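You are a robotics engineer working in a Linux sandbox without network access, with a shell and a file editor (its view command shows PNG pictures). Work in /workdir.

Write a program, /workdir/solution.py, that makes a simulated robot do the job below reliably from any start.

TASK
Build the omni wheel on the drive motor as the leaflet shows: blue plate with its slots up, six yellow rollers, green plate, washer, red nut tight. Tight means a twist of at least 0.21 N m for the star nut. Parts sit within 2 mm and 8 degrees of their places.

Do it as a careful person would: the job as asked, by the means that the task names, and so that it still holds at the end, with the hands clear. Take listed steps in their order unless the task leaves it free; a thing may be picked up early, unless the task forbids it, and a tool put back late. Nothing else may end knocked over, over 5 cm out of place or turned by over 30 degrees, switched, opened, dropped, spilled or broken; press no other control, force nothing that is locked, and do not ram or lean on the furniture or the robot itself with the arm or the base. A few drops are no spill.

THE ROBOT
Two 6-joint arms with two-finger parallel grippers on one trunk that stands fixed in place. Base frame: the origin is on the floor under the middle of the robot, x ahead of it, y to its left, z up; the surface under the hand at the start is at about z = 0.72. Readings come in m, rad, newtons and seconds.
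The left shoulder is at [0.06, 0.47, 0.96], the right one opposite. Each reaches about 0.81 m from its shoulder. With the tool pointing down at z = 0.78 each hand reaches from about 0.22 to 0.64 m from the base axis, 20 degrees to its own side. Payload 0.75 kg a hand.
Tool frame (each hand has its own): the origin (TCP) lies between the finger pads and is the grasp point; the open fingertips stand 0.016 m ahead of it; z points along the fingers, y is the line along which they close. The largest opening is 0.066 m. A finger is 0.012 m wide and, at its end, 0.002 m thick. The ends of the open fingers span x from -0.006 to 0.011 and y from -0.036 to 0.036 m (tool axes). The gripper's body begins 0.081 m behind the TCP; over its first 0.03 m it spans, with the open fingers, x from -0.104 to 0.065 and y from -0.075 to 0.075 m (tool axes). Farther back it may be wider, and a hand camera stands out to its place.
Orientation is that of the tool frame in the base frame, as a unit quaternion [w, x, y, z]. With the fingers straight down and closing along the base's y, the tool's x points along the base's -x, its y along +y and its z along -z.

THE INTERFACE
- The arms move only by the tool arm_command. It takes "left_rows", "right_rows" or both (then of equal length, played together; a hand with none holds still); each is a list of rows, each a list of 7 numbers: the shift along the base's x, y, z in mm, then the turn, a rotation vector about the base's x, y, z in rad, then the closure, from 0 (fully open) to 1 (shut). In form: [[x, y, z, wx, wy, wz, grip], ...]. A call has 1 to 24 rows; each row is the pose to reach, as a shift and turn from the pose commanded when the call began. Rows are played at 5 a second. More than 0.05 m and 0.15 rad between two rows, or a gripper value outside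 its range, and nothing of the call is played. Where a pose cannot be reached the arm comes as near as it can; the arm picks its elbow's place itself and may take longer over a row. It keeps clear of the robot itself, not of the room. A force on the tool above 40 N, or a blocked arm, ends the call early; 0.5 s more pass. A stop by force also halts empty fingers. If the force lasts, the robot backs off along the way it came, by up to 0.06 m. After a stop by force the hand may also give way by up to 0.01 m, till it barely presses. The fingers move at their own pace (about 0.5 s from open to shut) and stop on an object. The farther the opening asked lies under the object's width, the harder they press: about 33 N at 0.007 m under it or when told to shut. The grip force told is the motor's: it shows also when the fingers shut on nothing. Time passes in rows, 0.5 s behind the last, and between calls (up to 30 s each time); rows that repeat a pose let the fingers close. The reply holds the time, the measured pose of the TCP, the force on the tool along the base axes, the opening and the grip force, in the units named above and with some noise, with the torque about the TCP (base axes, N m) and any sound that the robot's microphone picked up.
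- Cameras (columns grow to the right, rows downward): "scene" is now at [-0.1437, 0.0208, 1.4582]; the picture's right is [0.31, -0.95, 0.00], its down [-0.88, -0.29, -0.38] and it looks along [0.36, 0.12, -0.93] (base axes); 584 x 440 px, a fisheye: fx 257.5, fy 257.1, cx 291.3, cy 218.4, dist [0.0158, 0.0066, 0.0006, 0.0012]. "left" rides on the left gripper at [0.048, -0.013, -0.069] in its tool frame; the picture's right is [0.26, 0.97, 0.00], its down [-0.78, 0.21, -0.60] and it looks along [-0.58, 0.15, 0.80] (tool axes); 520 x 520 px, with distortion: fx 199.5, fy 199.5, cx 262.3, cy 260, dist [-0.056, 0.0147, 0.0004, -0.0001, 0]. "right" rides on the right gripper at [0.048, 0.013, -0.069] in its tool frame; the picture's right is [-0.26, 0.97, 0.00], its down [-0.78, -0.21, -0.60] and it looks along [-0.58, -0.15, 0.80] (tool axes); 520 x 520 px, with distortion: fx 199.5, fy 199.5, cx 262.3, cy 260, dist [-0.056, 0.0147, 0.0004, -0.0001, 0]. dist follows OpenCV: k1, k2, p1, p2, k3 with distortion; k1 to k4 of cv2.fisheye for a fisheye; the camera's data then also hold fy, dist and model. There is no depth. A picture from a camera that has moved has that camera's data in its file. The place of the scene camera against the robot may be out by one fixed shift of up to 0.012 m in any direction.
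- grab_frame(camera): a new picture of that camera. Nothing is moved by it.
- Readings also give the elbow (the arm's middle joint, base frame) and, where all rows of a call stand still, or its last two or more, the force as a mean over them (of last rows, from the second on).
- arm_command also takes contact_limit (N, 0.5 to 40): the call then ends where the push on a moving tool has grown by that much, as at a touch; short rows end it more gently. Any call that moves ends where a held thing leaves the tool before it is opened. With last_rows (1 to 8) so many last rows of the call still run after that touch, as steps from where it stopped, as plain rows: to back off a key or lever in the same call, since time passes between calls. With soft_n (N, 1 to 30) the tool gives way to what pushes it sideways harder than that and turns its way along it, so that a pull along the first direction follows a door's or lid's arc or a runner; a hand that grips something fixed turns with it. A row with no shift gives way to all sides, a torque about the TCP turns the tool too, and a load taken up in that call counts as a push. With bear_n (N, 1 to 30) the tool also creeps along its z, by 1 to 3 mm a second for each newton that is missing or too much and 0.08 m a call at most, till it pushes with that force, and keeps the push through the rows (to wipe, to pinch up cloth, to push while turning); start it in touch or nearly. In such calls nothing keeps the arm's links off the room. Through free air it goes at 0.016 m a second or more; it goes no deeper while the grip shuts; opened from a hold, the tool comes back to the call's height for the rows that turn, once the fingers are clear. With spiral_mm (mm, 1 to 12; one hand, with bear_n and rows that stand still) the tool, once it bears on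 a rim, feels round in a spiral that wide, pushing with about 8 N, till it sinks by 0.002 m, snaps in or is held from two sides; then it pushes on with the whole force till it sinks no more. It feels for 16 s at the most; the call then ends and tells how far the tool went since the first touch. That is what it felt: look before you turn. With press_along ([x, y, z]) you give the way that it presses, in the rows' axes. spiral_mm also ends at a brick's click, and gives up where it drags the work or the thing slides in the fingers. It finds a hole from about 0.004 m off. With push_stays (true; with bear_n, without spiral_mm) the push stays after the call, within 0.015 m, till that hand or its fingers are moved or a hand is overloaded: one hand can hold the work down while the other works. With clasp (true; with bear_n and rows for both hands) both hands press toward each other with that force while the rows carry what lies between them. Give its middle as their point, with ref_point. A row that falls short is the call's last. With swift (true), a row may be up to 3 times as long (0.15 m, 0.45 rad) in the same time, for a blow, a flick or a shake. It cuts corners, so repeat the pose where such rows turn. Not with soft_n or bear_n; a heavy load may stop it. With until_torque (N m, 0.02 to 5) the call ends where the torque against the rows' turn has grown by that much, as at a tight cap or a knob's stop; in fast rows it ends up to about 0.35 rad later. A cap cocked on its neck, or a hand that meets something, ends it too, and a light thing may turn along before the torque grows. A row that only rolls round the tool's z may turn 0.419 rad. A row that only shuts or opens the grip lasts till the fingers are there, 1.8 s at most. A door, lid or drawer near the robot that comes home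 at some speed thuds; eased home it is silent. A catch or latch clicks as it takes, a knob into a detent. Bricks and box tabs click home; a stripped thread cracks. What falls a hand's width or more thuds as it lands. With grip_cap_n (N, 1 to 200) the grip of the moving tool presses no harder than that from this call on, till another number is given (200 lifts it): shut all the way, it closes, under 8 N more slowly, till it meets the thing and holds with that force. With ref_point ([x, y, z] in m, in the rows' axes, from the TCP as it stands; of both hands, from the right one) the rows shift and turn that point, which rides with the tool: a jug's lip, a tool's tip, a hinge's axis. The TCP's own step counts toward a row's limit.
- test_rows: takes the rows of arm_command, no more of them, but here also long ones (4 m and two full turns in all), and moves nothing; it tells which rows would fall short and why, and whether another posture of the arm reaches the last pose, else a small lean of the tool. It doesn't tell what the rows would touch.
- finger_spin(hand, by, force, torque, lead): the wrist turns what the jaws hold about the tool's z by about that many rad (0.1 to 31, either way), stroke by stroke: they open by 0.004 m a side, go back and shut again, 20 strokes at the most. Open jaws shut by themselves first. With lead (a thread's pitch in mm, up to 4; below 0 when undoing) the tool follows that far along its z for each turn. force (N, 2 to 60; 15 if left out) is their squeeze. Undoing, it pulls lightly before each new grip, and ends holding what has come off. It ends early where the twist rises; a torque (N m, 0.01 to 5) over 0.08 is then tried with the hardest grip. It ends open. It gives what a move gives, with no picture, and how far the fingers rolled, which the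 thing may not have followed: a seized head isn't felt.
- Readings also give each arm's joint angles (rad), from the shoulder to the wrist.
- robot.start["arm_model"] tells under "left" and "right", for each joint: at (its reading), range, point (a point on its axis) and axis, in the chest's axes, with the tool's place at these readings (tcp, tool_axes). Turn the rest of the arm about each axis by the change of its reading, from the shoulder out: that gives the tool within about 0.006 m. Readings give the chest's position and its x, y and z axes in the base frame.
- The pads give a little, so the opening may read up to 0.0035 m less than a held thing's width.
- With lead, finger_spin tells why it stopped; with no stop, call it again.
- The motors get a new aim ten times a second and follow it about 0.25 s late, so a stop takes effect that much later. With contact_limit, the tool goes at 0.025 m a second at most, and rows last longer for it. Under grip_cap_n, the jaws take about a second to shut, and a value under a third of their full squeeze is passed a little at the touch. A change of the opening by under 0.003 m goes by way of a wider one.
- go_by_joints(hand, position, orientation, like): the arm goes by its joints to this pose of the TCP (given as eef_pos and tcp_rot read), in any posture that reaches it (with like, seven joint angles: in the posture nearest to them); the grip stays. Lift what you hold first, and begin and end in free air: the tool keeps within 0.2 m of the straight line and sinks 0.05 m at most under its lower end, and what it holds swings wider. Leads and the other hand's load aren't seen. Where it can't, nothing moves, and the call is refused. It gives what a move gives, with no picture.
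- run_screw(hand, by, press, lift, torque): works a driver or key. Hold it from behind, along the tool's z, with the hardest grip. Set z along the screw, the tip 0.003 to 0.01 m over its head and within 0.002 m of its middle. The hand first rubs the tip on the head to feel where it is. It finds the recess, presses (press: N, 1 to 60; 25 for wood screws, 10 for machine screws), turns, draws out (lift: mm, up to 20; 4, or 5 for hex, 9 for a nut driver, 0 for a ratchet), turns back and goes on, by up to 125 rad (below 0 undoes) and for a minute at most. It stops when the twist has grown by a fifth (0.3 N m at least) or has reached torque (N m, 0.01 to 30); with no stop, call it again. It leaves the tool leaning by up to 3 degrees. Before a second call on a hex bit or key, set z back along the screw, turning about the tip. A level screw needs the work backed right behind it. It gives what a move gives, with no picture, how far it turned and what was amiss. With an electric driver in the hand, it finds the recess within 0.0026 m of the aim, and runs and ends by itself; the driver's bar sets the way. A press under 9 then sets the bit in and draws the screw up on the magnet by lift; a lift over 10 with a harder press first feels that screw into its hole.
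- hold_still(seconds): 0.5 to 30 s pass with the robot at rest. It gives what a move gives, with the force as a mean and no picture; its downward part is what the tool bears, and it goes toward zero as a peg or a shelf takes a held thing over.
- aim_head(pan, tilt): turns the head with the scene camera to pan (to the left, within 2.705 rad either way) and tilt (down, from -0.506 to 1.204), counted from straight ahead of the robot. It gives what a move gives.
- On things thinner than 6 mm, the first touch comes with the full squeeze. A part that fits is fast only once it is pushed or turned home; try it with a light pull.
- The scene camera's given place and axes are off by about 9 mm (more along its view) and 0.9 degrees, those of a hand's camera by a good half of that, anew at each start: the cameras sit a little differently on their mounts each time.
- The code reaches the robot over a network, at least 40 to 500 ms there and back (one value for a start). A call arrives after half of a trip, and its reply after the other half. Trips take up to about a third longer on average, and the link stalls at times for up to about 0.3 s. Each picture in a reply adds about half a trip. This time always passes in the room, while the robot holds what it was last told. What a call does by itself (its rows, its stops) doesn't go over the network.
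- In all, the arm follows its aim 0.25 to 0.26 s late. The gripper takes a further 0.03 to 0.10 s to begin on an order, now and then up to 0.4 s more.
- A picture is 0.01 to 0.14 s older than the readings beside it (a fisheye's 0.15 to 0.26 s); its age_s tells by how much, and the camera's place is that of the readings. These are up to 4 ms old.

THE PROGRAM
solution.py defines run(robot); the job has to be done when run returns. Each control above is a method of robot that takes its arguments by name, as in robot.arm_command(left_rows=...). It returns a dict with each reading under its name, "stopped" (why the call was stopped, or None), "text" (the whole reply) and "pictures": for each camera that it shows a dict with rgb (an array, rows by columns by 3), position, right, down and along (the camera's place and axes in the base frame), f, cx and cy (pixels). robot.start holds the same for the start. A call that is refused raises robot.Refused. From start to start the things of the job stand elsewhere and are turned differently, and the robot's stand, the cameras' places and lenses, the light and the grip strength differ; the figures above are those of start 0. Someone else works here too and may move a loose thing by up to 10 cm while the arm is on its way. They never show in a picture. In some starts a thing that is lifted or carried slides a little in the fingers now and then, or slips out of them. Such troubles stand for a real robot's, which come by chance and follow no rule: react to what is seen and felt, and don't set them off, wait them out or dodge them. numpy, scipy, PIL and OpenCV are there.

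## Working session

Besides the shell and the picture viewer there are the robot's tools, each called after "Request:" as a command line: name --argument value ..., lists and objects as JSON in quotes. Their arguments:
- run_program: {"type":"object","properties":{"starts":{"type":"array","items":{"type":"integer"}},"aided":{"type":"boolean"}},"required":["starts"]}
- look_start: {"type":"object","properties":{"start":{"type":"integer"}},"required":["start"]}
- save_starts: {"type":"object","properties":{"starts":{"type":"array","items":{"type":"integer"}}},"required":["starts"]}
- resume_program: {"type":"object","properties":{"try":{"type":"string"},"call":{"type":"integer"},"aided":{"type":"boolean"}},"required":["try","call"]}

Start 0 reads:
clock: 0.0
left_eef_pos: [0.2692, 0.1077, 1.0799]
left_tcp_rot: [-0.004, 0.002, 1.0, 0.01]
left_wrist_force: [0.0, -1.0, 0.6]
left_ft_torque: [0.04, 0.02, -0.01]
left_opening: 0.0659
left_grip_force: 0.1
left_joint angles: [1.047, 0.225, 0.0, 1.21, 0.0, 1.728, 1.044]
left_elbow: [0.1228, 0.36, 1.2394]
right_eef_pos: [0.3332, -0.116, 0.9958]
right_tcp_rot: [-0.006, -0.003, 1.0, -0.009]
right_wrist_force: [-0.3, 0.0, -0.2]
right_ft_torque: [0.02, -0.01, 0.0]
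right_opening: 0.0658
right_grip_force: 0.1
right_joint angles: [0.915, 0.328, 0.0, 1.34, 0.0, 1.496, 0.909]
right_elbow: [0.1549, -0.3455, 1.2256]
chest position: [-0.0001, 0.0, 0.96]
chest axes: [[1.0, 0.0, 0.0], [0.0, 1.0, 0.0], [0.0, 0.0, 1.0]]
head pan, tilt: [0.318, 1.182]
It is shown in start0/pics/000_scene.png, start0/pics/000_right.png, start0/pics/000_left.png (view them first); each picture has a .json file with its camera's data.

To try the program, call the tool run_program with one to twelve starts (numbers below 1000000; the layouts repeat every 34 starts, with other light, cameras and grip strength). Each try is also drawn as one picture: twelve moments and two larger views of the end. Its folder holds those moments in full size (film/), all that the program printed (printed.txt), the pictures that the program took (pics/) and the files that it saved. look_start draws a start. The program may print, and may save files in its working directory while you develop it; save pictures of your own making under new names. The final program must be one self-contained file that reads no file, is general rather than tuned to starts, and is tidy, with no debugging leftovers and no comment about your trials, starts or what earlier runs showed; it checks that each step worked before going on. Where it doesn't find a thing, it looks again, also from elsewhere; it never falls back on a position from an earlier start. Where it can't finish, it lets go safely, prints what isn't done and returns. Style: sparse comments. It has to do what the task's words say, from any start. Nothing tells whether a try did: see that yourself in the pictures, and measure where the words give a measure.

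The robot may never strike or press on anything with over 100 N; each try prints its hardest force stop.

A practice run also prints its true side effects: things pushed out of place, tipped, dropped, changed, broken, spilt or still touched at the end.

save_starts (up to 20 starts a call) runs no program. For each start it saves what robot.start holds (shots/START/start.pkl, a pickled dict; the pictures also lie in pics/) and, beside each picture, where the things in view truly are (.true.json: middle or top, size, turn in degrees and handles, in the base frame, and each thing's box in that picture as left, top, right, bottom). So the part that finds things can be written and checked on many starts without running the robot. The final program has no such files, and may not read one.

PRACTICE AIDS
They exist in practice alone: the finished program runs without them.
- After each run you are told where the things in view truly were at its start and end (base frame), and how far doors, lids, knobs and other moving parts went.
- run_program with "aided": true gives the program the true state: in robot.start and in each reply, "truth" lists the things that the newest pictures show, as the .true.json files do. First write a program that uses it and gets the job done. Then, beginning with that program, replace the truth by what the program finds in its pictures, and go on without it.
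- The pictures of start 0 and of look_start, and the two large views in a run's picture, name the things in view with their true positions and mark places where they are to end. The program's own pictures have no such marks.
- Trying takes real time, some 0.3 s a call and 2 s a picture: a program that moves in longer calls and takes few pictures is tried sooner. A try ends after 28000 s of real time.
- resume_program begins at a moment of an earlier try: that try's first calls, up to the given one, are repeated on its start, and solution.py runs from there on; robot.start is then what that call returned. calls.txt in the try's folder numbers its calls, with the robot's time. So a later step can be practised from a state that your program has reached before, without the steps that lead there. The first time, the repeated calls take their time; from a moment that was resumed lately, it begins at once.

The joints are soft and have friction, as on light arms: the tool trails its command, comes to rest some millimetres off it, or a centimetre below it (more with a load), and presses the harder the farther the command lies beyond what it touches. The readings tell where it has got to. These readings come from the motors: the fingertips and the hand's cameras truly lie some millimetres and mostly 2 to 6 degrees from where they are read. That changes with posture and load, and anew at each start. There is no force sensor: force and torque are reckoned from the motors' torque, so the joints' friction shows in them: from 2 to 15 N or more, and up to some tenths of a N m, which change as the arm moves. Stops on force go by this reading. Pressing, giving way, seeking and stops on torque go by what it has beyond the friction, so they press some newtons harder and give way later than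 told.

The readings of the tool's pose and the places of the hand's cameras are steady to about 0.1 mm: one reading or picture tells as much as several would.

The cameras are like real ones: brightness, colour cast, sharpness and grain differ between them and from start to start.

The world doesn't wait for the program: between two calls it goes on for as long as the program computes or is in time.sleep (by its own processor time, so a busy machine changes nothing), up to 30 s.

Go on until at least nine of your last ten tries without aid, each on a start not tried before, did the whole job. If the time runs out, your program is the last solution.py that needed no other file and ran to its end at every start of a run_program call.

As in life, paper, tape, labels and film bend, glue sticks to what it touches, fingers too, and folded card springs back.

```bash
cd /workdir; ls -laR . | head -50; nproc; free -g; python3 -c "import cv2, scipy, numpy; print(cv2.__version__, scipy.__version__, numpy.__version__)"; pip list 2>/dev/null | head -50
```

```text
.:
total 16
drwxr-xr-x  4 agent agent 4096 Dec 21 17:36 .
drwxr-xr-x 22 root  root  4096 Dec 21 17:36 ..
drwxr-xr-x  2 agent agent 4096 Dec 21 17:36 pics
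drwxr-xr-x  3 agent agent 4096 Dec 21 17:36 start0

./pics:
total 8
drwxr-xr-x 2 agent agent 4096 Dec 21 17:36 .
drwxr-xr-x 4 agent agent 4096 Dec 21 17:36 ..

./start0:
total 12
drwxr-xr-x 3 agent agent 4096 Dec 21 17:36 .
drwxr-xr-x 4 agent agent 4096 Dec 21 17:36 ..
drwxr-xr-x 2 agent agent 4096 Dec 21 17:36 pics

./start0/pics:
total 1024
drwxr-xr-x 2 agent agent   4096 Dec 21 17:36 .
drwxr-xr-x 3 agent agent   4096 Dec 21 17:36 ..
-rw-r--r-- 1 agent agent    275 Jan  1  1970 000_left.json
-rw-r--r-- 1 agent agent 340252 Jan  1  1970 000_left.png
-rw-r--r-- 1 agent agent    278 Jan  1  1970 000_right.json
-rw-r--r-- 1 agent agent 338472 Jan  1  1970 000_right.png
-rw-r--r-- 1 agent agent    271 Jan  1  1970 000_scene.json
-rw-r--r-- 1 agent agent 342762 Jan  1  1970 000_scene.png
2
               total        used        free      shared  buff/cache   available
Mem:               3           0           3           0           0           3
Swap:              0           0           0
4.12.0 1.16.1 2.3.5
```

View /workdir/start0/pics/000_scene.png

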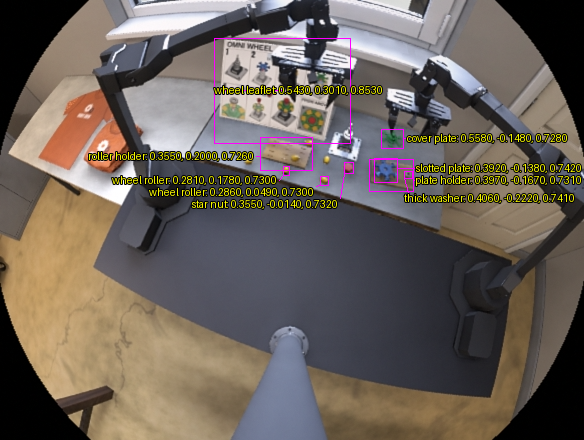

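View /workdir/start0/pics/000_right.png

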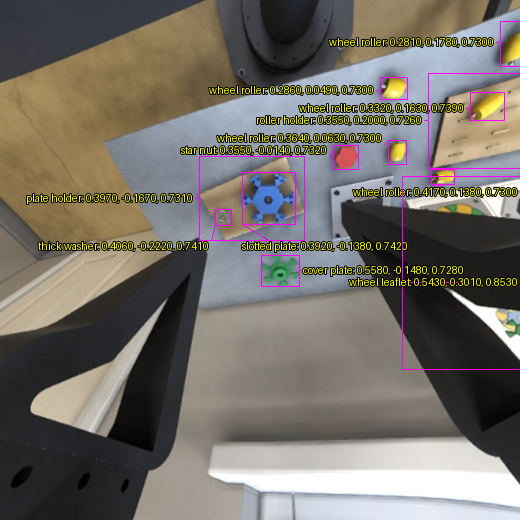

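View /workdir/start0/pics/000_left.png

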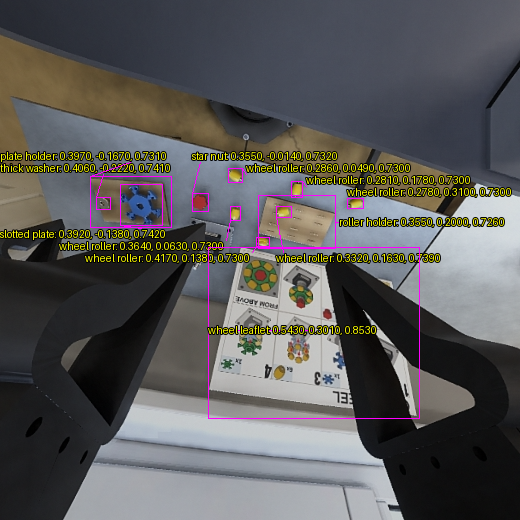

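Request:
save_starts --starts '[0,1,2,3,4,5,6,7,8,9,10,11,12,13,14,15,16,17,18,19]'

```text
shots/0: start.pkl, pics/000_scene.true.json, pics/000_right.true.json, pics/000_left.true.json
shots/1: start.pkl, pics/000_scene.true.json, pics/000_right.true.json, pics/000_left.true.json
shots/2: start.pkl, pics/000_scene.true.json, pics/000_right.true.json, pics/000_left.true.json
shots/3: start.pkl, pics/000_scene.true.json, pics/000_right.true.json, pics/000_left.true.json
shots/4: start.pkl, pics/000_scene.true.json, pics/000_right.true.json, pics/000_left.true.json
shots/5: start.pkl, pics/000_scene.true.json, pics/000_right.true.json, pics/000_left.true.json
shots/6: start.pkl, pics/000_scene.true.json, pics/000_right.true.json, pics/000_left.true.json
shots/7: start.pkl, pics/000_scene.true.json, pics/000_right.true.json, pics/000_left.true.json
shots/8: start.pkl, pics/000_scene.true.json, pics/000_right.true.json, pics/000_left.true.json
shots/9: start.pkl, pics/000_scene.true.json, pics/000_right.true.json, pics/000_left.true.json
shots/10: start.pkl, pics/000_scene.true.json, pics/000_right.true.json, pics/000_left.true.json
shots/11: start.pkl, pics/000_scene.true.json, pics/000_right.true.json, pics/000_left.true.json
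shots/12: start.pkl, pics/000_scene.true.json, pics/000_right.true.json, pics/000_left.true.json
shots/13: start.pkl, pics/000_scene.true.json, pics/000_right.true.json, pics/000_left.true.json
shots/14: start.pkl, pics/000_scene.true.json, pics/000_right.true.json, pics/000_left.true.json
shots/15: start.pkl, pics/000_scene.true.json, pics/000_right.true.json, pics/000_left.true.json
shots/16: start.pkl, pics/000_scene.true.json, pics/000_right.true.json, pics/000_left.true.json
shots/17: start.pkl, pics/000_scene.true.json, pics/000_right.true.json, pics/000_left.true.json
shots/18: start.pkl, pics/000_scene.true.json, pics/000_right.true.json, pics/000_left.true.json
shots/19: start.pkl, pics/000_scene.true.json, pics/000_right.true.json, pics/000_left.true.json
```

```bash
cd /workdir; cat start0/pics/*.json; echo; ls shots/0 shots/0/*; cat shots/0/pics/*true.json
```

```text
{"position": [0.2223, 0.094, 1.1494], "right": [-0.2535, 0.9671, 0.0202], "down": [0.7814, 0.1925, 0.5935], "along": [0.5701, 0.1662, -0.8046], "f": 199.5, "cx": 262.3, "cy": 260.0, "fy": 199.5, "dist": [-0.056, 0.0147, 0.0004, -0.0001, 0], "model": "radial", "age_s": 0.028}{"position": [0.2868, -0.1023, 1.0642], "right": [0.2512, 0.9677, -0.0204], "down": [0.784, -0.1912, 0.5906], "along": [0.5676, -0.1643, -0.8067], "f": 199.5, "cx": 262.3, "cy": 260.0, "fy": 199.5, "dist": [-0.056, 0.0147, 0.0004, -0.0001, 0], "model": "radial", "age_s": 0.051}{"position": [-0.1437, 0.0208, 1.4582], "right": [0.3122, -0.95, 0.0], "down": [-0.8792, -0.289, -0.3788], "along": [0.3598, 0.1183, -0.9255], "f": 257.5, "cx": 291.3, "cy": 218.4, "fy": 257.1, "dist": [0.0158, 0.0066, 0.0006, 0.0012], "model": "fisheye", "age_s": 0.177}
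shots/0/start.pkl

shots/0:
pics
start.pkl

shots/0/pics:
000_left.json
000_left.png
000_left.true.json
000_right.json
000_right.png
000_right.true.json
000_scene.json
000_scene.png
000_scene.true.json
{"time_s": 0.0, "things": [{"name": "slotted plate", "centre": [0.392, -0.138, 0.742], "size": [0.082, 0.085, 0.01], "yaw": -71.0, "tilt": 0, "foot_top_z": [0.737, 0.747], "box": [120, 184, 162, 225]}, {"name": "wheel roller", "centre": [0.278, 0.31, 0.73], "size": [0.031, 0.021, 0.021], "yaw": -59.0, "tilt": 0, "foot_top_z": [0.72, 0.741], "box": [347, 198, 363, 208]}, {"name": "wheel roller", "centre": [0.281, 0.178, 0.73], "size": [0.031, 0.021, 0.021], "yaw": 8.0, "tilt": 0, "foot_top_z": [0.72, 0.741], "box": [291, 181, 302, 197]}, {"name": "wheel roller", "centre": [0.286, 0.049, 0.73], "size": [0.031, 0.021, 0.021], "yaw": -111.0, "tilt": 0, "foot_top_z": [0.72, 0.741], "box": [228, 168, 242, 182]}, {"name": "wheel roller", "centre": [0.364, 0.063, 0.73], "size": [0.031, 0.021, 0.021], "yaw": -4.0, "tilt": 0, "foot_top_z": [0.72, 0.741], "box": [230, 206, 240, 220]}, {"name": "wheel roller", "centre": [0.332, 0.163, 0.739], "size": [0.031, 0.021, 0.021], "yaw": 120.0, "tilt": 11, "foot_top_z": [0.727, 0.752], "box": [276, 206, 291, 217]}, {"name": "wheel roller", "centre": [0.417, 0.138, 0.73], "size": [0.031, 0.021, 0.021], "yaw": 88.0, "tilt": 0, "foot_top_z": [0.72, 0.741], "box": [256, 237, 269, 246]}, {"name": "cover plate", "centre": [0.558, -0.148, 0.728], "size": [0.082, 0.085, 0.016], "yaw": 31.0, "tilt": 0, "foot_top_z": [0.72, 0.736]}, {"name": "thick washer", "centre": [0.406, -0.222, 0.741], "size": [0.026, 0.025, 0.005], "yaw": -81.0, "tilt": 0, "foot_top_z": [0.739, 0.744], "box": [96, 197, 110, 209]}, {"name": "star nut", "centre": [0.355, -0.014, 0.732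], "size": [0.033, 0.028, 0.025], "yaw": 143.0, "tilt": 0, "foot_top_z": [0.72, 0.745], "box": [192, 193, 208, 211]}, {"name": "plate holder", "centre": [0.397, -0.167, 0.731], "size": [0.156, 0.096, 0.022], "yaw": -81.0, "tilt": 0, "foot_top_z": [0.72, 0.742], "box": [90, 176, 171, 227]}, {"name": "roller holder", "centre": [0.355, 0.2, 0.726], "size": [0.156, 0.088, 0.012], "yaw": -90.0, "tilt": 0, "foot_top_z": [0.72, 0.732], "box": [258, 195, 335, 248]}, {"name": "wheel leaflet", "centre": [0.543, 0.301, 0.853], "size": [0.42, 0.193, 0.265], "yaw": -90.0, "tilt": 0, "foot_top_z": [0.72, 0.985], "box": [208, 247, 419, 418]}]}{"time_s": 0.0, "things": [{"name": "slotted plate", "centre": [0.392, -0.138, 0.742], "size": [0.082, 0.085, 0.01], "yaw": -71.0, "tilt": 0, "foot_top_z": [0.737, 0.747], "box": [242, 172, 295, 224]}, {"name": "wheel roller", "centre": [0.278, 0.31, 0.73], "size": [0.031, 0.021, 0.021], "yaw": -59.0, "tilt": 0, "foot_top_z": [0.72, 0.741]}, {"name": "wheel roller", "centre": [0.281, 0.178, 0.73], "size": [0.031, 0.021, 0.021], "yaw": 8.0, "tilt": 0, "foot_top_z": [0.72, 0.741], "box": [500, 21, 536, 66]}, {"name": "wheel roller", "centre": [0.286, 0.049, 0.73], "size": [0.031, 0.021, 0.021], "yaw": -111.0, "tilt": 0, "foot_top_z": [0.72, 0.741], "box": [380, 77, 407, 99]}, {"name": "wheel roller", "centre": [0.364, 0.063, 0.73], "size": [0.031, 0.021, 0.021], "yaw": -4.0, "tilt": 0, "foot_top_z": [0.72, 0.741], "box": [388, 140, 406, 164]}, {"name": "wheel roller", "centre": [0.332, 0.163, 0.739], "size": [0.031, 0.021, 0.021], "yaw": 120.0, "tilt": 11, "foot_top_z": [0.727, 0.752], "box": [470, 92, 504, 120]}, {"name": "wheel roller", "centre": [0.417, 0.138, 0.73], "size": [0.031, 0.021, 0.021], "yaw": 88.0, "tilt": 0, "foot_top_z": [0.72, 0.741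], "box": [431, 169, 454, 184]}, {"name": "cover plate", "centre": [0.558, -0.148, 0.728], "size": [0.082, 0.085, 0.016], "yaw": 31.0, "tilt": 0, "foot_top_z": [0.72, 0.736], "box": [261, 255, 299, 286]}, {"name": "thick washer", "centre": [0.406, -0.222, 0.741], "size": [0.026, 0.025, 0.005], "yaw": -81.0, "tilt": 0, "foot_top_z": [0.739, 0.744], "box": [215, 209, 231, 225]}, {"name": "star nut", "centre": [0.355, -0.014, 0.732], "size": [0.033, 0.028, 0.025], "yaw": 143.0, "tilt": 0, "foot_top_z": [0.72, 0.745], "box": [333, 145, 358, 169]}, {"name": "plate holder", "centre": [0.397, -0.167, 0.731], "size": [0.156, 0.096, 0.022], "yaw": -81.0, "tilt": 0, "foot_top_z": [0.72, 0.742], "box": [199, 156, 304, 240]}, {"name": "roller holder", "centre": [0.355, 0.2, 0.726], "size": [0.156, 0.088, 0.012], "yaw": -90.0, "tilt": 0, "foot_top_z": [0.72, 0.732], "box": [428, 73, 530, 168]}, {"name": "wheel leaflet", "centre": [0.543, 0.301, 0.853], "size": [0.42, 0.193, 0.265], "yaw": -90.0, "tilt": 0, "foot_top_z": [0.72, 0.985], "box": [402, 176, 527, 369]}]}{"time_s": 0.0, "things": [{"name": "slotted plate", "centre": [0.392, -0.138, 0.742], "size": [0.082, 0.085, 0.01], "yaw": -71.0, "tilt": 0, "foot_top_z": [0.737, 0.747], "box": [374, 158, 397, 182]}, {"name": "wheel roller", "centre": [0.278, 0.31, 0.73], "size": [0.031, 0.021, 0.021], "yaw": -59.0, "tilt": 0, "foot_top_z": [0.72, 0.741]}, {"name": "wheel roller", "centre": [0.281, 0.178, 0.73], "size": [0.031, 0.021, 0.021], "yaw": 8.0, "tilt": 0, "foot_top_z": [0.72, 0.741], "box": [283, 166, 289, 175]}, {"name": "wheel roller", "centre": [0.286, 0.049, 0.73], "size": [0.031, 0.021, 0.021], "yaw": -111.0, "tilt": 0, "foot_top_z": [0.72, 0.741], "box": [320, 176, 328, 185]}, {"name": "wheel roller", "centre": [0.364, 0.063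, 0.73], "size": [0.031, 0.021, 0.021], "yaw": -4.0, "tilt": 0, "foot_top_z": [0.72, 0.741]}, {"name": "wheel roller", "centre": [0.332, 0.163, 0.739], "size": [0.031, 0.021, 0.021], "yaw": 120.0, "tilt": 11, "foot_top_z": [0.727, 0.752]}, {"name": "wheel roller", "centre": [0.417, 0.138, 0.73], "size": [0.031, 0.021, 0.021], "yaw": 88.0, "tilt": 0, "foot_top_z": [0.72, 0.741]}, {"name": "cover plate", "centre": [0.558, -0.148, 0.728], "size": [0.082, 0.085, 0.016], "yaw": 31.0, "tilt": 0, "foot_top_z": [0.72, 0.736], "box": [381, 129, 403, 148]}, {"name": "thick washer", "centre": [0.406, -0.222, 0.741], "size": [0.026, 0.025, 0.005], "yaw": -81.0, "tilt": 0, "foot_top_z": [0.739, 0.744], "box": [404, 171, 412, 178]}, {"name": "star nut", "centre": [0.355, -0.014, 0.732], "size": [0.033, 0.028, 0.025], "yaw": 143.0, "tilt": 0, "foot_top_z": [0.72, 0.745], "box": [344, 162, 353, 173]}, {"name": "plate holder", "centre": [0.397, -0.167, 0.731], "size": [0.156, 0.096, 0.022], "yaw": -81.0, "tilt": 0, "foot_top_z": [0.72, 0.742], "box": [369, 159, 413, 191]}, {"name": "roller holder", "centre": [0.355, 0.2, 0.726], "size": [0.156, 0.088, 0.012], "yaw": -90.0, "tilt": 0, "foot_top_z": [0.72, 0.732], "box": [260, 137, 312, 170]}, {"name": "wheel leaflet", "centre": [0.543, 0.301, 0.853], "size": [0.42, 0.193, 0.265], "yaw": -90.0, "tilt": 0, "foot_top_z": [0.72, 0.985], "box": [214, 38, 350, 143]}]}
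```

Request:
save_starts --starts '[20,21,22,23,24,25,26,27,28,29,30,31,32,33]'

```text
shots/20: start.pkl, pics/000_scene.true.json, pics/000_right.true.json, pics/000_left.true.json
shots/21: start.pkl, pics/000_scene.true.json, pics/000_right.true.json, pics/000_left.true.json
shots/22: start.pkl, pics/000_scene.true.json, pics/000_right.true.json, pics/000_left.true.json
shots/23: start.pkl, pics/000_scene.true.json, pics/000_right.true.json, pics/000_left.true.json
shots/24: start.pkl, pics/000_scene.true.json, pics/000_right.true.json, pics/000_left.true.json
shots/25: start.pkl, pics/000_scene.true.json, pics/000_right.true.json, pics/000_left.true.json
shots/26: start.pkl, pics/000_scene.true.json, pics/000_right.true.json, pics/000_left.true.json
shots/27: start.pkl, pics/000_scene.true.json, pics/000_right.true.json, pics/000_left.true.json
shots/28: start.pkl, pics/000_scene.true.json, pics/000_right.true.json, pics/000_left.true.json
shots/29: start.pkl, pics/000_scene.true.json, pics/000_right.true.json, pics/000_left.true.json
shots/30: start.pkl, pics/000_scene.true.json, pics/000_right.true.json, pics/000_left.true.json
shots/31: start.pkl, pics/000_scene.true.json, pics/000_right.true.json, pics/000_left.true.json
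shots/32: start.pkl, pics/000_scene.true.json, pics/000_right.true.json, pics/000_left.true.json
shots/33: start.pkl, pics/000_scene.true.json, pics/000_right.true.json, pics/000_left.true.json
```

```bash
cd /workdir; python3 -c "
import pickle
d=pickle.load(open('shots/0/start.pkl','rb'))
for k,v in d.items():
    if k=='pictures':
        for c,p in v.items(): print(c,{a:(b if a!='rgb' else b.shape) for a,b in p.items()})
    else: print(k,v)
"; which gcc g++ cc; python3 --version; python3 -c "import numba" ; python3 -c "import matplotlib; print(matplotlib.__version__)"; python3 -c "import torch"; python3 -c "import mujoco"
```

```text
stopped None
text clock: 0.0
left_eef_pos: [0.2692, 0.1077, 1.0799]
left_tcp_rot: [-0.004, 0.002, 1.0, 0.01]
left_wrist_force: [0.0, -1.0, 0.6]
left_ft_torque: [0.04, 0.02, -0.01]
left_opening: 0.0659
left_grip_force: 0.1
left_joint angles: [1.047, 0.225, 0.0, 1.21, 0.0, 1.728, 1.044]
left_elbow: [0.1228, 0.36, 1.2394]
right_eef_pos: [0.3332, -0.116, 0.9958]
right_tcp_rot: [-0.006, -0.003, 1.0, -0.009]
right_wrist_force: [-0.3, 0.0, -0.2]
right_ft_torque: [0.02, -0.01, 0.0]
right_opening: 0.0658
right_grip_force: 0.1
right_joint angles: [0.915, 0.328, 0.0, 1.34, 0.0, 1.496, 0.909]
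right_elbow: [0.1549, -0.3455, 1.2256]
chest position: [-0.0001, 0.0, 0.96]
chest axes: [[1.0, 0.0, 0.0], [0.0, 1.0, 0.0], [0.0, 0.0, 1.0]]
head pan, tilt: [0.318, 1.182]
clock 0.0
left_eef_pos [0.2692, 0.1077, 1.0799]
left_tcp_rot [-0.004, 0.002, 1.0, 0.01]
left_wrist_force [0.0, -1.0, 0.6]
left_ft_torque [0.04, 0.02, -0.01]
left_opening 0.0659
left_grip_force 0.1
left_joint angles [1.047, 0.225, 0.0, 1.21, 0.0, 1.728, 1.044]
left_elbow [0.1228, 0.36, 1.2394]
right_eef_pos [0.3332, -0.116, 0.9958]
right_tcp_rot [-0.006, -0.003, 1.0, -0.009]
right_wrist_force [-0.3, 0.0, -0.2]
right_ft_torque [0.02, -0.01, 0.0]
right_opening 0.0658
right_grip_force 0.1
right_joint angles [0.915, 0.328, 0.0, 1.34, 0.0, 1.496, 0.909]
right_elbow [0.1549, -0.3455, 1.2256]
chest position [-0.0001, 0.0, 0.96]
chest axes [[1.0, 0.0, 0.0], [0.0, 1.0, 0.0], [0.0, 0.0, 1.0]]
head pan, tilt [0.318, 1.182]
scene {'position': array([-0.1437,  0.0208,  1.4582]), 'right': array([ 0.3122, -0.95  ,  0.    ]), 'down': array([-0.8792, -0.289 , -0.3788]), 'along': array([ 0.3598,  0.1183, -0.9255]), 'f': 257.5, 'cx': 291.3, 'cy': 218.4, 'fy': 257.1, 'dist': array([0.0158, 0.0066, 0.0006, 0.0012]), 'model': 'fisheye', 'age_s': 0.177, 'rgb': (440, 584, 3)}
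right {'position': array([ 0.2868, -0.1023,  1.0642]), 'right': array([ 0.2512,  0.9677, -0.0204]), 'down': array([ 0.784 , -0.1912,  0.5906]), 'along': array([ 0.5676, -0.1643, -0.8067]), 'f': 199.5, 'cx': 262.3, 'cy': 260.0, 'fy': 199.5, 'dist': array([-0.056 ,  0.0147,  0.0004, -0.0001,  0.    ]), 'model': 'radial', 'age_s': 0.051, 'rgb': (520, 520, 3)}
left {'position': array([0.2223, 0.094 , 1.1494]), 'right': array([-0.2535,  0.9671,  0.0202]), 'down': array([0.7814, 0.1925, 0.5935]), 'along': array([ 0.5701,  0.1662, -0.8046]), 'f': 199.5, 'cx': 262.3, 'cy': 260.0, 'fy': 199.5, 'dist': array([-0.056 ,  0.0147,  0.0004, -0.0001,  0.    ]), 'model': 'radial', 'age_s': 0.028, 'rgb': (520, 520, 3)}
arm_model {'left': {'at': [1.04772, 0.22602, 0.0, 1.20899, -0.00035, 1.72753, 1.04406], 'range': [[-3.05433, 3.05433], [-1.81514, 1.22173], [0.0, 0.0], [0.03491, 3.10669], [-3.05433, 3.05433], [-1.8326, 2.19911], [-3.05433, 3.05433]], 'point': [[0.06, 0.47, -0.048], [0.06, 0.47, 0.0], [0.06, 0.47, 0.0], [0.1226, 0.3615, 0.279], [0.2215, 0.1898, 0.3061], [0.271, 0.104, 0.3196], [0.27, 0.1059, 0.2149]], 'axis': [[0.0, 0.0, -1.0], [0.8663, 0.4995, 0.0], [0.0, 0.0, 0.0], [0.8663, 0.4995, 0.0], [-0.4949, 0.8583, -0.1354], [0.8663, 0.4995, 0.0004], [0.0101, -0.0184, 0.9998]], 'slides': [False, False, False, False, False, False, False], 'tcp': [0.2691, 0.1077, 0.1199], 'tool_axes': [[-1.0, 0.0027, 0.0094], [0.0029, 0.9998, 0.0184], [-0.0093, 0.0184, -0.9998]]}, 'right': {'at': [0.91385, 0.32865, 0.0, 1.34024, -0.00017, 1.4954, 0.90862], 'range': [[-3.05433, 3.05433], [-1.81514, 1.22173], [0.0, 0.0], [0.03491, 3.10669], [-3.05433, 3.05433], [-1.8326, 2.19911], [-3.05433, 3.05433]], 'point': [[0.06, -0.47, -0.0481], [0.06, -0.47, 0.0], [0.06, -0.47, 0.0], [0.1535, -0.3487, 0.2647],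 [0.2751, -0.1911, 0.2452], [0.3359, -0.1123, 0.2354], [0.3344, -0.1142, 0.1306]], 'axis': [[0.0, 0.0, 1.0], [-0.7919, 0.6107, 0.0], [0.0, 0.0, 0.0], [-0.7919, 0.6107, 0.0], [0.6077, 0.7881, -0.0979], [-0.7919, 0.6107, -0.0001], [-0.0137, -0.018, -0.9997]], 'slides': [False, False, False, False, False, False, False], 'tcp': [0.3332, -0.1159, 0.0357], 'tool_axes': [[-0.9999, -0.0044, 0.013], [-0.0046, 0.9998, -0.0179], [-0.0129, -0.018, -0.9998]]}}
Python 3.13.15which: no gcc in (/usr/local/sbin:/usr/local/bin:/usr/sbin:/usr/bin:/sbin:/bin)
which: no g++ in (/usr/local/sbin:/usr/local/bin:/usr/sbin:/usr/bin:/sbin:/bin)
which: no cc in (/usr/local/sbin:/usr/local/bin:/usr/sbin:/usr/bin:/sbin:/bin)
Traceback (most recent call last):
  File "<string>", line 1, in <module>
    import numba
ModuleNotFoundError: No module named 'numba'
Traceback (most recent call last):
  File "<string>", line 1, in <module>
    import matplotlib; print(matplotlib.__version__)
    ^^^^^^^^^^^^^^^^^
ModuleNotFoundError: No module named 'matplotlib'
Traceback (most recent call last):
  File "<string>", line 1, in <module>
    import torch
ModuleNotFoundError: No module named 'torch'
```

```bash
cd /workdir; mkdir -p tmp; cat > tmp/m.py <<'E'
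import cv2,numpy as np,json
for g in range(3):
    ims=[]
    for s in range(g*12,min(34,g*12+12)):
        im=cv2.imread(f'shots/{s}/pics/000_scene.png')
        im=im[20:260,130:470].copy()
        im=cv2.resize(im,None,fx=1.5,fy=1.5,interpolation=cv2.INTER_CUBIC)
        cv2.putText(im,str(s),(5,25),0,0.8,(0,255,255),2)
        ims.append(im)
    while len(ims)<12: ims.append(ims[0]*0)
    cv2.imwrite(f'tmp/m{g}.png',np.vstack([np.hstack(ims[i*3:i*3+3]) for i in range(4)]))
for s in range(34):
    t=json.load(open(f'shots/{s}/pics/000_scene.true.json'))['things']
    n={x['name']:x for x in t}
    print(s, ' | '.join(f"{x['name'].split()[0][:4]}{x['name'].split()[1][:4]} {x['centre'][0]:.2f},{x['centre'][1]:.2f},{x['centre'][2]:.3f} y{x['yaw']:.0f} t{x['tilt']}" for x in t))
E
python3 tmp/m.py
```

```text
0 slotplat 0.39,-0.14,0.742 y-71 t0 | wheeroll 0.28,0.31,0.730 y-59 t0 | wheeroll 0.28,0.18,0.730 y8 t0 | wheeroll 0.29,0.05,0.730 y-111 t0 | wheeroll 0.36,0.06,0.730 y-4 t0 | wheeroll 0.33,0.16,0.739 y120 t11 | wheeroll 0.42,0.14,0.730 y88 t0 | coveplat 0.56,-0.15,0.728 y31 t0 | thicwash 0.41,-0.22,0.741 y-81 t0 | starnut 0.35,-0.01,0.732 y143 t0 | plathold 0.40,-0.17,0.731 y-81 t0 | rollhold 0.35,0.20,0.726 y-90 t0 | wheeleaf 0.54,0.30,0.853 y-90 t0
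1 slotplat 0.48,-0.12,0.742 y-75 t0 | wheeroll 0.56,0.02,0.733 y-175 t30 | wheeroll 0.43,0.33,0.730 y33 t0 | wheeroll 0.62,-0.08,0.730 y-155 t0 | wheeroll 0.39,0.05,0.730 y55 t0 | wheeroll 0.32,0.17,0.730 y-111 t0 | wheeroll 0.39,-0.07,0.730 y-128 t0 | coveplat 0.61,-0.21,0.728 y-79 t0 | thicwash 0.49,-0.20,0.741 y-85 t0 | starnut 0.39,-0.20,0.732 y152 t0 | rollhold 0.41,0.20,0.726 y-90 t0 | wheeleaf 0.59,0.31,0.853 y-93 t0 | plathold 0.48,-0.15,0.731 y-85 t0
2 slotplat 0.35,-0.09,0.742 y-73 t0 | wheeroll 0.36,0.01,0.730 y-43 t0 | wheeroll 0.30,0.03,0.730 y82 t0 | wheeroll 0.29,0.12,0.730 y-109 t0 | wheeroll 0.36,0.09,0.730 y155 t0 | wheeroll 0.56,-0.07,0.730 y2 t0 | coveplat 0.48,-0.16,0.728 y-73 t0 | thicwash 0.36,-0.18,0.741 y-83 t0 | starnut 0.61,-0.04,0.732 y-98 t0 | plathold 0.35,-0.12,0.731 y-83 t0 | rollhold 0.35,0.25,0.726 y-90 t0 | wheeleaf 0.54,0.35,0.853 y-90 t0
3 slotplat 0.39,0.07,0.742 y-92 t0 | wheeroll 0.29,0.37,0.730 y54 t0 | wheeroll 0.37,0.34,0.730 y-64 t0 | wheeroll 0.35,0.26,0.730 y40 t0 | wheeroll 0.31,0.21,0.730 y126 t0 | coveplat 0.56,0.14,0.728 y-68 t0 | thicwash 0.37,-0.01,0.741 y-102 t0 | starnut 0.36,0.19,0.732 y157 t0 | plathold 0.38,0.04,0.731 y-102 t0 | wheeleaf 0.54,0.56,0.853 y-92 t0 | rollhold 0.35,0.45,0.726 y-90 t0
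4 slotplat 0.32,-0.25,0.742 y-86 t0 | wheeroll 0.31,0.24,0.730 y76 t0 | wheeroll 0.24,0.03,0.730 y-81 t79 | wheeroll 0.36,0.06,0.730 y22 t0 | wheeroll 0.25,-0.12,0.730 y118 t0 | wheeroll 0.31,-0.10,0.730 y-75 t0 | wheeroll 0.26,0.16,0.730 y24 t169 | coveplat 0.50,-0.44,0.728 y71 t0 | thicwash 0.31,-0.33,0.741 y-96 t0 | starnut 0.42,-0.35,0.732 y172 t0 | wheeleaf 0.49,0.15,0.853 y-90 t0 | rollhold 0.30,0.05,0.726 y-83 t0 | plathold 0.32,-0.28,0.731 y-96 t0
5 slotplat 0.43,-0.15,0.742 y-101 t0 | wheeroll 0.42,-0.01,0.730 y-112 t0 | wheeroll 0.35,0.01,0.730 y110 t0 | wheeroll 0.38,0.33,0.730 y-121 t0 | wheeroll 0.32,0.19,0.730 y63 t0 | wheeroll 0.35,0.07,0.730 y-79 t0 | wheeroll 0.41,0.04,0.730 y77 t0 | coveplat 0.60,-0.19,0.728 y73 t0 | thicwash 0.40,-0.23,0.741 y-111 t0 | starnut 0.60,-0.02,0.732 y-172 t0 | rollhold 0.41,0.20,0.726 y-90 t0 | plathold 0.41,-0.18,0.731 y-111 t0 | wheeleaf 0.59,0.31,0.853 y-89 t0
6 slotplat 0.41,-0.07,0.742 y-71 t0 | wheeroll 0.32,0.40,0.730 y41 t0 | wheeroll 0.38,0.14,0.730 y63 t0 | wheeroll 0.27,0.32,0.730 y-85 t124 | wheeroll 0.33,0.09,0.730 y-177 t0 | wheeroll 0.35,0.05,0.730 y164 t0 | wheeroll 0.28,0.23,0.730 y-113 t0 | coveplat 0.54,-0.15,0.728 y-3 t0 | thicwash 0.42,-0.15,0.741 y-81 t0 | starnut 0.37,-0.25,0.732 y-50 t0 | wheeleaf 0.53,0.36,0.853 y-92 t0 | plathold 0.41,-0.10,0.731 y-81 t0 | rollhold 0.35,0.25,0.726 y-90 t0
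7 slotplat 0.35,-0.17,0.742 y-85 t0 | wheeroll 0.31,0.29,0.730 y0 t0 | wheeroll 0.36,0.33,0.730 y-92 t0 | wheeroll 0.58,-0.02,0.730 y13 t0 | wheeroll 0.29,0.04,0.730 y99 t0 | wheeroll 0.53,-0.15,0.730 y-66 t0 | coveplat 0.50,-0.39,0.728 y63 t0 | thicwash 0.34,-0.25,0.741 y-95 t0 | starnut 0.31,-0.34,0.732 y-5 t0 | rollhold 0.35,0.15,0.726 y-90 t0 | plathold 0.35,-0.19,0.731 y-95 t0 | wheeleaf 0.54,0.26,0.853 y-90 t0
8 slotplat 0.41,-0.25,0.742 y-86 t0 | wheeroll 0.43,0.15,0.739 y-115 t7 | wheeroll 0.48,-0.13,0.738 y65 t0 | wheeroll 0.37,0.23,0.730 y-48 t0 | wheeroll 0.38,-0.07,0.730 y128 t0 | wheeroll 0.38,-0.00,0.730 y-158 t0 | coveplat 0.63,-0.21,0.728 y2 t0 | thicwash 0.40,-0.33,0.741 y-96 t0 | starnut 0.51,-0.29,0.732 y89 t0 | plathold 0.41,-0.28,0.731 y-96 t0 | rollhold 0.40,0.11,0.726 y-95 t0 | wheeleaf 0.59,0.22,0.853 y-90 t0
9 slotplat 0.43,0.01,0.742 y-76 t0 | wheeroll 0.28,0.46,0.730 y71 t0 | wheeroll 0.35,-0.03,0.730 y81 t0 | wheeroll 0.40,0.51,0.730 y-25 t0 | wheeroll 0.29,0.17,0.730 y99 t0 | wheeroll 0.36,0.17,0.730 y-169 t0 | wheeroll 0.54,0.16,0.730 y56 t0 | coveplat 0.55,-0.12,0.728 y85 t0 | thicwash 0.44,-0.07,0.741 y-86 t0 | starnut 0.33,0.10,0.732 y18 t0 | plathold 0.43,-0.02,0.731 y-86 t0 | rollhold 0.35,0.35,0.726 y-90 t0
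10 slotplat 0.40,-0.18,0.742 y-67 t0 | wheeroll 0.31,0.03,0.730 y84 t0 | wheeroll 0.37,-0.05,0.731 y-154 t157 | wheeroll 0.38,0.12,0.739 y-152 t0 | wheeroll 0.36,0.31,0.730 y-124 t0 | wheeroll 0.29,0.21,0.730 y84 t0 | wheeroll 0.36,-0.01,0.730 y-172 t0 | coveplat 0.56,-0.30,0.728 y-148 t0 | thicwash 0.42,-0.27,0.741 y-77 t0 | starnut 0.58,-0.19,0.732 y-79 t0 | rollhold 0.38,0.14,0.726 y-91 t0 | plathold 0.41,-0.21,0.731 y-77 t0 | wheeleaf 0.54,0.26,0.853 y-90 t0
11 slotplat 0.37,-0.16,0.742 y-81 t0 | wheeroll 0.54,-0.10,0.730 y24 t0 | wheeroll 0.37,-0.09,0.731 y120 t140 | wheeroll 0.40,0.09,0.730 y33 t0 | wheeroll 0.34,0.35,0.730 y-81 t0 | wheeroll 0.60,-0.05,0.730 y-60 t0 | wheeroll 0.31,0.02,0.731 y3 t26 | coveplat 0.54,-0.24,0.728 y171 t0 | thicwash 0.37,-0.24,0.741 y-91 t0 | starnut 0.30,-0.04,0.732 y-118 t0 | rollhold 0.32,0.17,0.726 y-89 t0 | plathold 0.37,-0.19,0.731 y-91 t0 | wheeleaf 0.54,0.25,0.853 y-92 t0
12 slotplat 0.40,-0.20,0.742 y-94 t0 | wheeroll 0.30,-0.10,0.730 y68 t0 | wheeroll 0.32,-0.04,0.730 y173 t0 | wheeroll 0.50,-0.12,0.730 y-148 t169 | wheeroll 0.31,0.01,0.730 y-102 t0 | wheeroll 0.38,0.03,0.730 y103 t0 | wheeroll 0.35,0.29,0.730 y-110 t0 | coveplat 0.56,-0.33,0.728 y90 t0 | thicwash 0.38,-0.28,0.741 y-104 t0 | starnut 0.48,-0.38,0.732 y87 t0 | rollhold 0.35,0.15,0.726 y-90 t0 | plathold 0.39,-0.22,0.731 y-104 t0 | wheeleaf 0.52,0.24,0.853 y-93 t0
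13 slotplat 0.41,-0.25,0.742 y-77 t0 | wheeroll 0.40,0.21,0.730 y147 t0 | wheeroll 0.44,0.16,0.730 y-179 t0 | wheeroll 0.51,-0.21,0.731 y5 t122 | wheeroll 0.40,-0.10,0.730 y108 t0 | wheeroll 0.62,-0.16,0.730 y-177 t0 | wheeroll 0.32,-0.26,0.730 y133 t0 | coveplat 0.53,-0.33,0.728 y-2 t0 | thicwash 0.42,-0.34,0.741 y-87 t0 | starnut 0.39,-0.41,0.732 y-101 t0 | rollhold 0.41,0.05,0.726 y-90 t0 | plathold 0.42,-0.28,0.731 y-87 t0 | wheeleaf 0.59,0.15,0.853 y-90 t0
14 slotplat 0.38,-0.17,0.742 y-77 t0 | wheeroll 0.41,-0.00,0.741 y7 t5 | wheeroll 0.56,-0.08,0.730 y31 t0 | wheeroll 0.33,0.03,0.730 y110 t0 | wheeroll 0.29,-0.04,0.730 y113 t0 | wheeroll 0.29,0.21,0.730 y12 t0 | wheeroll 0.28,-0.19,0.730 y145 t0 | coveplat 0.39,-0.36,0.728 y135 t0 | thicwash 0.38,-0.26,0.741 y-87 t0 | starnut 0.51,-0.28,0.732 y-74 t0 | rollhold 0.35,0.15,0.726 y-90 t0 | wheeleaf 0.53,0.24,0.853 y-90 t0 | plathold 0.38,-0.20,0.731 y-87 t0
15 slotplat 0.37,-0.29,0.742 y-53 t0 | wheeroll 0.30,-0.13,0.730 y176 t0 | wheeroll 0.35,0.17,0.730 y-88 t0 | wheeroll 0.28,0.14,0.730 y-141 t0 | wheeroll 0.32,-0.19,0.730 y-71 t0 | wheeroll 0.34,-0.18,0.730 y-87 t56 | wheeroll 0.27,0.09,0.730 y88 t0 | coveplat 0.59,-0.24,0.728 y61 t0 | thicwash 0.41,-0.37,0.741 y-63 t0 | starnut 0.52,-0.42,0.732 y83 t0 | rollhold 0.35,0.05,0.726 y-90 t0 | wheeleaf 0.52,0.15,0.853 y-92 t0 | plathold 0.38,-0.32,0.731 y-63 t0
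16 slotplat 0.41,-0.28,0.742 y-93 t0 | wheeroll 0.52,-0.18,0.738 y31 t0 | wheeroll 0.40,-0.08,0.730 y-116 t0 | wheeroll 0.33,0.12,0.730 y-102 t0 | wheeroll 0.40,-0.13,0.730 y23 t0 | wheeroll 0.60,-0.10,0.730 y-73 t0 | wheeroll 0.43,0.20,0.730 y54 t0 | coveplat 0.64,-0.21,0.728 y-92 t0 | thicwash 0.39,-0.37,0.741 y-103 t0 | starnut 0.52,-0.30,0.732 y154 t0 | rollhold 0.41,0.05,0.726 y-90 t0 | wheeleaf 0.59,0.15,0.853 y-90 t0 | plathold 0.41,-0.31,0.731 y-103 t0
17 slotplat 0.36,-0.28,0.742 y-64 t0 | wheeroll 0.35,0.11,0.733 y-89 t32 | wheeroll 0.35,-0.18,0.730 y-177 t0 | wheeroll 0.54,-0.25,0.730 y74 t0 | wheeroll 0.37,0.16,0.730 y-164 t0 | coveplat 0.57,-0.36,0.728 y106 t0 | thicwash 0.38,-0.36,0.741 y-74 t0 | starnut 0.48,-0.47,0.732 y125 t0 | rollhold 0.34,0.02,0.726 y-101 t0 | wheeleaf 0.54,0.17,0.853 y-89 t0 | plathold 0.37,-0.31,0.731 y-74 t0
18 slotplat 0.38,-0.11,0.742 y-90 t0 | wheeroll 0.34,-0.00,0.730 y-163 t0 | wheeroll 0.32,0.06,0.730 y148 t0 | wheeroll 0.37,0.32,0.730 y155 t0 | wheeroll 0.38,0.08,0.730 y-56 t0 | wheeroll 0.27,0.12,0.730 y67 t0 | wheeroll 0.27,0.28,0.730 y-132 t0 | coveplat 0.54,-0.12,0.728 y129 t0 | thicwash 0.37,-0.19,0.741 y-100 t0 | starnut 0.53,-0.26,0.732 y-68 t0 | plathold 0.38,-0.14,0.731 y-100 t0 | wheeleaf 0.54,0.30,0.853 y-90 t0 | rollhold 0.35,0.20,0.726 y-90 t0
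19 slotplat 0.50,-0.21,0.742 y-88 t0 | wheeroll 0.59,-0.10,0.739 y169 t18 | wheeroll 0.37,0.10,0.730 y-154 t0 | wheeroll 0.45,-0.02,0.730 y9 t34 | wheeroll 0.39,-0.01,0.730 y104 t0 | wheeroll 0.49,0.30,0.730 y-85 t0 | wheeroll 0.42,-0.01,0.730 y-171 t79 | coveplat 0.64,-0.20,0.728 y-123 t0 | thicwash 0.49,-0.29,0.741 y-98 t0 | starnut 0.68,-0.33,0.732 y162 t0 | plathold 0.50,-0.24,0.731 y-98 t0 | rollhold 0.45,0.12,0.726 y-89 t0 | wheeleaf 0.63,0.19,0.853 y-93 t0
20 slotplat 0.42,-0.17,0.742 y-73 t0 | wheeroll 0.43,0.12,0.730 y32 t0 | wheeroll 0.43,0.24,0.740 y-126 t17 | wheeroll 0.42,0.05,0.730 y-13 t0 | wheeroll 0.31,0.14,0.731 y120 t27 | wheeroll 0.46,-0.10,0.730 y174 t30 | wheeroll 0.34,0.09,0.730 y-61 t0 | coveplat 0.56,-0.18,0.728 y122 t0 | thicwash 0.43,-0.25,0.741 y-83 t0 | starnut 0.36,-0.04,0.732 y66 t0 | rollhold 0.40,0.24,0.726 y-85 t0 | wheeleaf 0.58,0.31,0.853 y-93 t0 | plathold 0.42,-0.20,0.731 y-83 t0
21 slotplat 0.44,-0.23,0.742 y-45 t0 | wheeroll 0.49,-0.01,0.738 y-161 t0 | wheeroll 0.29,-0.14,0.730 y101 t0 | wheeroll 0.35,0.31,0.730 y-89 t0 | wheeroll 0.40,0.12,0.739 y-126 t0 | wheeroll 0.28,0.11,0.730 y147 t0 | wheeroll 0.30,0.32,0.730 y-144 t0 | coveplat 0.36,0.00,0.728 y163 t0 | thicwash 0.49,-0.30,0.741 y-55 t0 | starnut 0.57,0.00,0.732 y80 t0 | rollhold 0.35,0.15,0.726 y-90 t0 | wheeleaf 0.54,0.25,0.853 y-92 t0 | plathold 0.46,-0.26,0.731 y-55 t0
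22 slotplat 0.38,-0.10,0.742 y-74 t0 | wheeroll 0.30,0.41,0.730 y-128 t0 | wheeroll 0.34,0.10,0.730 y-69 t0 | wheeroll 0.40,0.14,0.730 y48 t0 | wheeroll 0.28,0.07,0.730 y102 t0 | wheeroll 0.29,0.25,0.730 y143 t0 | wheeroll 0.42,0.19,0.730 y93 t0 | coveplat 0.53,-0.06,0.728 y-58 t0 | thicwash 0.39,-0.19,0.741 y-84 t0 | starnut 0.36,0.02,0.732 y0 t0 | plathold 0.38,-0.13,0.731 y-84 t0 | rollhold 0.35,0.25,0.726 y-90 t0 | wheeleaf 0.55,0.35,0.853 y-91 t0
23 slotplat 0.35,-0.11,0.742 y-65 t0 | wheeroll 0.57,0.05,0.730 y85 t11 | wheeroll 0.33,-0.01,0.730 y72 t0 | wheeroll 0.25,0.18,0.730 y51 t0 | wheeroll 0.28,0.13,0.730 y104 t0 | wheeroll 0.57,0.09,0.730 y104 t0 | wheeroll 0.29,0.04,0.730 y90 t0 | coveplat 0.50,-0.08,0.728 y-139 t0 | thicwash 0.38,-0.19,0.741 y-75 t0 | starnut 0.35,0.08,0.732 y-4 t0 | rollhold 0.35,0.25,0.726 y-90 t0 | plathold 0.36,-0.14,0.731 y-75 t0 | wheeleaf 0.53,0.36,0.853 y-87 t0
24 slotplat 0.44,-0.05,0.742 y-92 t0 | wheeroll 0.36,0.42,0.730 y-40 t0 | wheeroll 0.38,0.06,0.730 y-121 t0 | wheeroll 0.34,-0.04,0.730 y-166 t0 | wheeroll 0.41,0.14,0.730 y143 t0 | wheeroll 0.44,0.37,0.730 y168 t0 | wheeroll 0.34,-0.18,0.730 y103 t0 | coveplat 0.60,-0.12,0.728 y179 t0 | thicwash 0.43,-0.13,0.741 y-102 t0 | starnut 0.60,-0.23,0.732 y49 t0 | rollhold 0.41,0.25,0.726 y-90 t0 | plathold 0.44,-0.08,0.731 y-102 t0 | wheeleaf 0.58,0.34,0.853 y-90 t0
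25 slotplat 0.44,-0.16,0.742 y-95 t0 | wheeroll 0.33,0.28,0.730 y101 t0 | wheeroll 0.29,-0.19,0.730 y-179 t0 | wheeroll 0.29,0.14,0.730 y-67 t0 | wheeroll 0.38,0.32,0.730 y168 t0 | wheeroll 0.33,-0.02,0.730 y60 t0 | wheeroll 0.49,-0.06,0.738 y52 t0 | coveplat 0.36,-0.35,0.728 y-129 t0 | thicwash 0.41,-0.24,0.741 y-105 t0 | starnut 0.57,-0.18,0.732 y-20 t0 | plathold 0.43,-0.19,0.731 y-105 t0 | rollhold 0.35,0.15,0.726 y-90 t0 | wheeleaf 0.54,0.25,0.853 y-88 t0
26 slotplat 0.37,-0.02,0.742 y-58 t0 | wheeroll 0.35,0.50,0.730 y14 t0 | wheeroll 0.37,0.17,0.730 y118 t0 | wheeroll 0.29,0.28,0.730 y-147 t0 | wheeroll 0.29,0.20,0.730 y75 t0 | wheeroll 0.36,0.24,0.731 y-18 t84 | wheeroll 0.55,0.18,0.730 y-129 t0 | coveplat 0.54,0.05,0.728 y-143 t0 | thicwash 0.40,-0.10,0.741 y-68 t0 | starnut 0.34,0.22,0.732 y0 t0 | plathold 0.38,-0.05,0.731 y-68 t0 | rollhold 0.35,0.35,0.726 y-90 t0 | wheeleaf 0.52,0.46,0.853 y-88 t0
27 slotplat 0.38,-0.16,0.742 y-84 t0 | wheeroll 0.39,0.33,0.730 y-9 t0 | wheeroll 0.32,0.18,0.730 y-45 t0 | wheeroll 0.46,-0.02,0.738 y-91 t0 | wheeroll 0.48,0.25,0.731 y148 t156 | wheeroll 0.41,-0.01,0.730 y-49 t0 | wheeroll 0.38,0.27,0.731 y-150 t111 | coveplat 0.53,-0.19,0.728 y-10 t0 | thicwash 0.38,-0.24,0.741 y-94 t0 | starnut 0.62,-0.13,0.732 y143 t0 | rollhold 0.41,0.15,0.726 y-90 t0 | wheeleaf 0.59,0.26,0.853 y-90 t0 | plathold 0.38,-0.19,0.731 y-94 t0
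28 slotplat 0.34,-0.21,0.742 y-79 t0 | wheeroll 0.34,0.03,0.730 y-114 t0 | wheeroll 0.36,-0.06,0.730 y-89 t0 | wheeroll 0.27,0.14,0.730 y116 t0 | wheeroll 0.32,0.30,0.730 y-107 t0 | wheeroll 0.32,-0.03,0.730 y-114 t0 | coveplat 0.53,-0.19,0.728 y-172 t0 | thicwash 0.35,-0.29,0.741 y-89 t0 | starnut 0.47,-0.36,0.732 y-121 t0 | rollhold 0.35,0.15,0.726 y-90 t0 | plathold 0.34,-0.24,0.731 y-89 t0 | wheeleaf 0.54,0.26,0.853 y-90 t0
29 slotplat 0.40,-0.20,0.742 y-76 t0 | wheeroll 0.36,-0.00,0.730 y56 t0 | wheeroll 0.35,-0.06,0.730 y116 t0 | wheeroll 0.34,0.28,0.730 y8 t0 | wheeroll 0.38,-0.10,0.731 y-74 t101 | wheeroll 0.33,-0.12,0.730 y-155 t0 | wheeroll 0.41,0.22,0.731 y42 t73 | coveplat 0.55,-0.23,0.728 y-93 t0 | thicwash 0.40,-0.29,0.741 y-86 t0 | starnut 0.35,-0.42,0.732 y-164 t0 | rollhold 0.36,0.12,0.726 y-89 t0 | wheeleaf 0.54,0.20,0.853 y-89 t0 | plathold 0.40,-0.23,0.731 y-86 t0
30 slotplat 0.42,-0.03,0.742 y-97 t0 | wheeroll 0.35,0.51,0.730 y-61 t0 | wheeroll 0.33,0.19,0.730 y-40 t0 | wheeroll 0.29,0.04,0.730 y-171 t0 | wheeroll 0.55,0.14,0.730 y37 t0 | wheeroll 0.30,0.14,0.730 y155 t0 | wheeroll 0.47,0.06,0.730 y-23 t0 | coveplat 0.59,-0.00,0.728 y51 t0 | thicwash 0.40,-0.11,0.741 y-107 t0 | starnut 0.58,-0.13,0.732 y-144 t0 | plathold 0.41,-0.06,0.731 y-107 t0 | rollhold 0.35,0.35,0.726 y-90 t0
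31 slotplat 0.35,-0.15,0.742 y-60 t0 | wheeroll 0.33,0.29,0.730 y-86 t0 | wheeroll 0.39,0.04,0.730 y-158 t0 | wheeroll 0.32,0.03,0.730 y-131 t0 | wheeroll 0.38,0.28,0.730 y-120 t0 | wheeroll 0.36,-0.02,0.730 y15 t0 | wheeroll 0.47,-0.14,0.731 y-166 t58 | coveplat 0.54,-0.20,0.728 y-98 t0 | thicwash 0.38,-0.23,0.741 y-70 t0 | starnut 0.57,-0.35,0.732 y82 t0 | plathold 0.36,-0.17,0.731 y-70 t0 | rollhold 0.35,0.15,0.726 y-90 t0 | wheeleaf 0.54,0.26,0.853 y-90 t0
32 slotplat 0.47,-0.23,0.742 y-67 t0 | wheeroll 0.33,-0.08,0.730 y-102 t0 | wheeroll 0.35,-0.13,0.730 y-38 t0 | wheeroll 0.34,0.25,0.731 y-164 t21 | wheeroll 0.29,0.23,0.730 y-57 t0 | wheeroll 0.36,0.28,0.730 y-67 t0 | wheeroll 0.28,0.03,0.730 y79 t0 | coveplat 0.49,-0.42,0.728 y-140 t0 | thicwash 0.48,-0.31,0.741 y-77 t0 | starnut 0.59,-0.37,0.732 y-157 t0 | plathold 0.47,-0.26,0.731 y-77 t0 | rollhold 0.37,0.11,0.726 y-94 t0 | wheeleaf 0.54,0.20,0.853 y-92 t0
33 slotplat 0.42,-0.31,0.742 y-82 t0 | wheeroll 0.38,0.20,0.730 y115 t0 | wheeroll 0.30,0.08,0.739 y29 t11 | wheeroll 0.49,-0.14,0.738 y-11 t4 | wheeroll 0.54,-0.09,0.730 y56 t0 | wheeroll 0.42,0.02,0.730 y-70 t0 | coveplat 0.34,-0.16,0.728 y-139 t0 | thicwash 0.41,-0.40,0.741 y-92 t0 | starnut 0.32,-0.32,0.732 y69 t0 | rollhold 0.34,0.05,0.726 y-92 t0 | wheeleaf 0.54,0.15,0.853 y-90 t0 | plathold 0.41,-0.34,0.731 y-92 t0
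```

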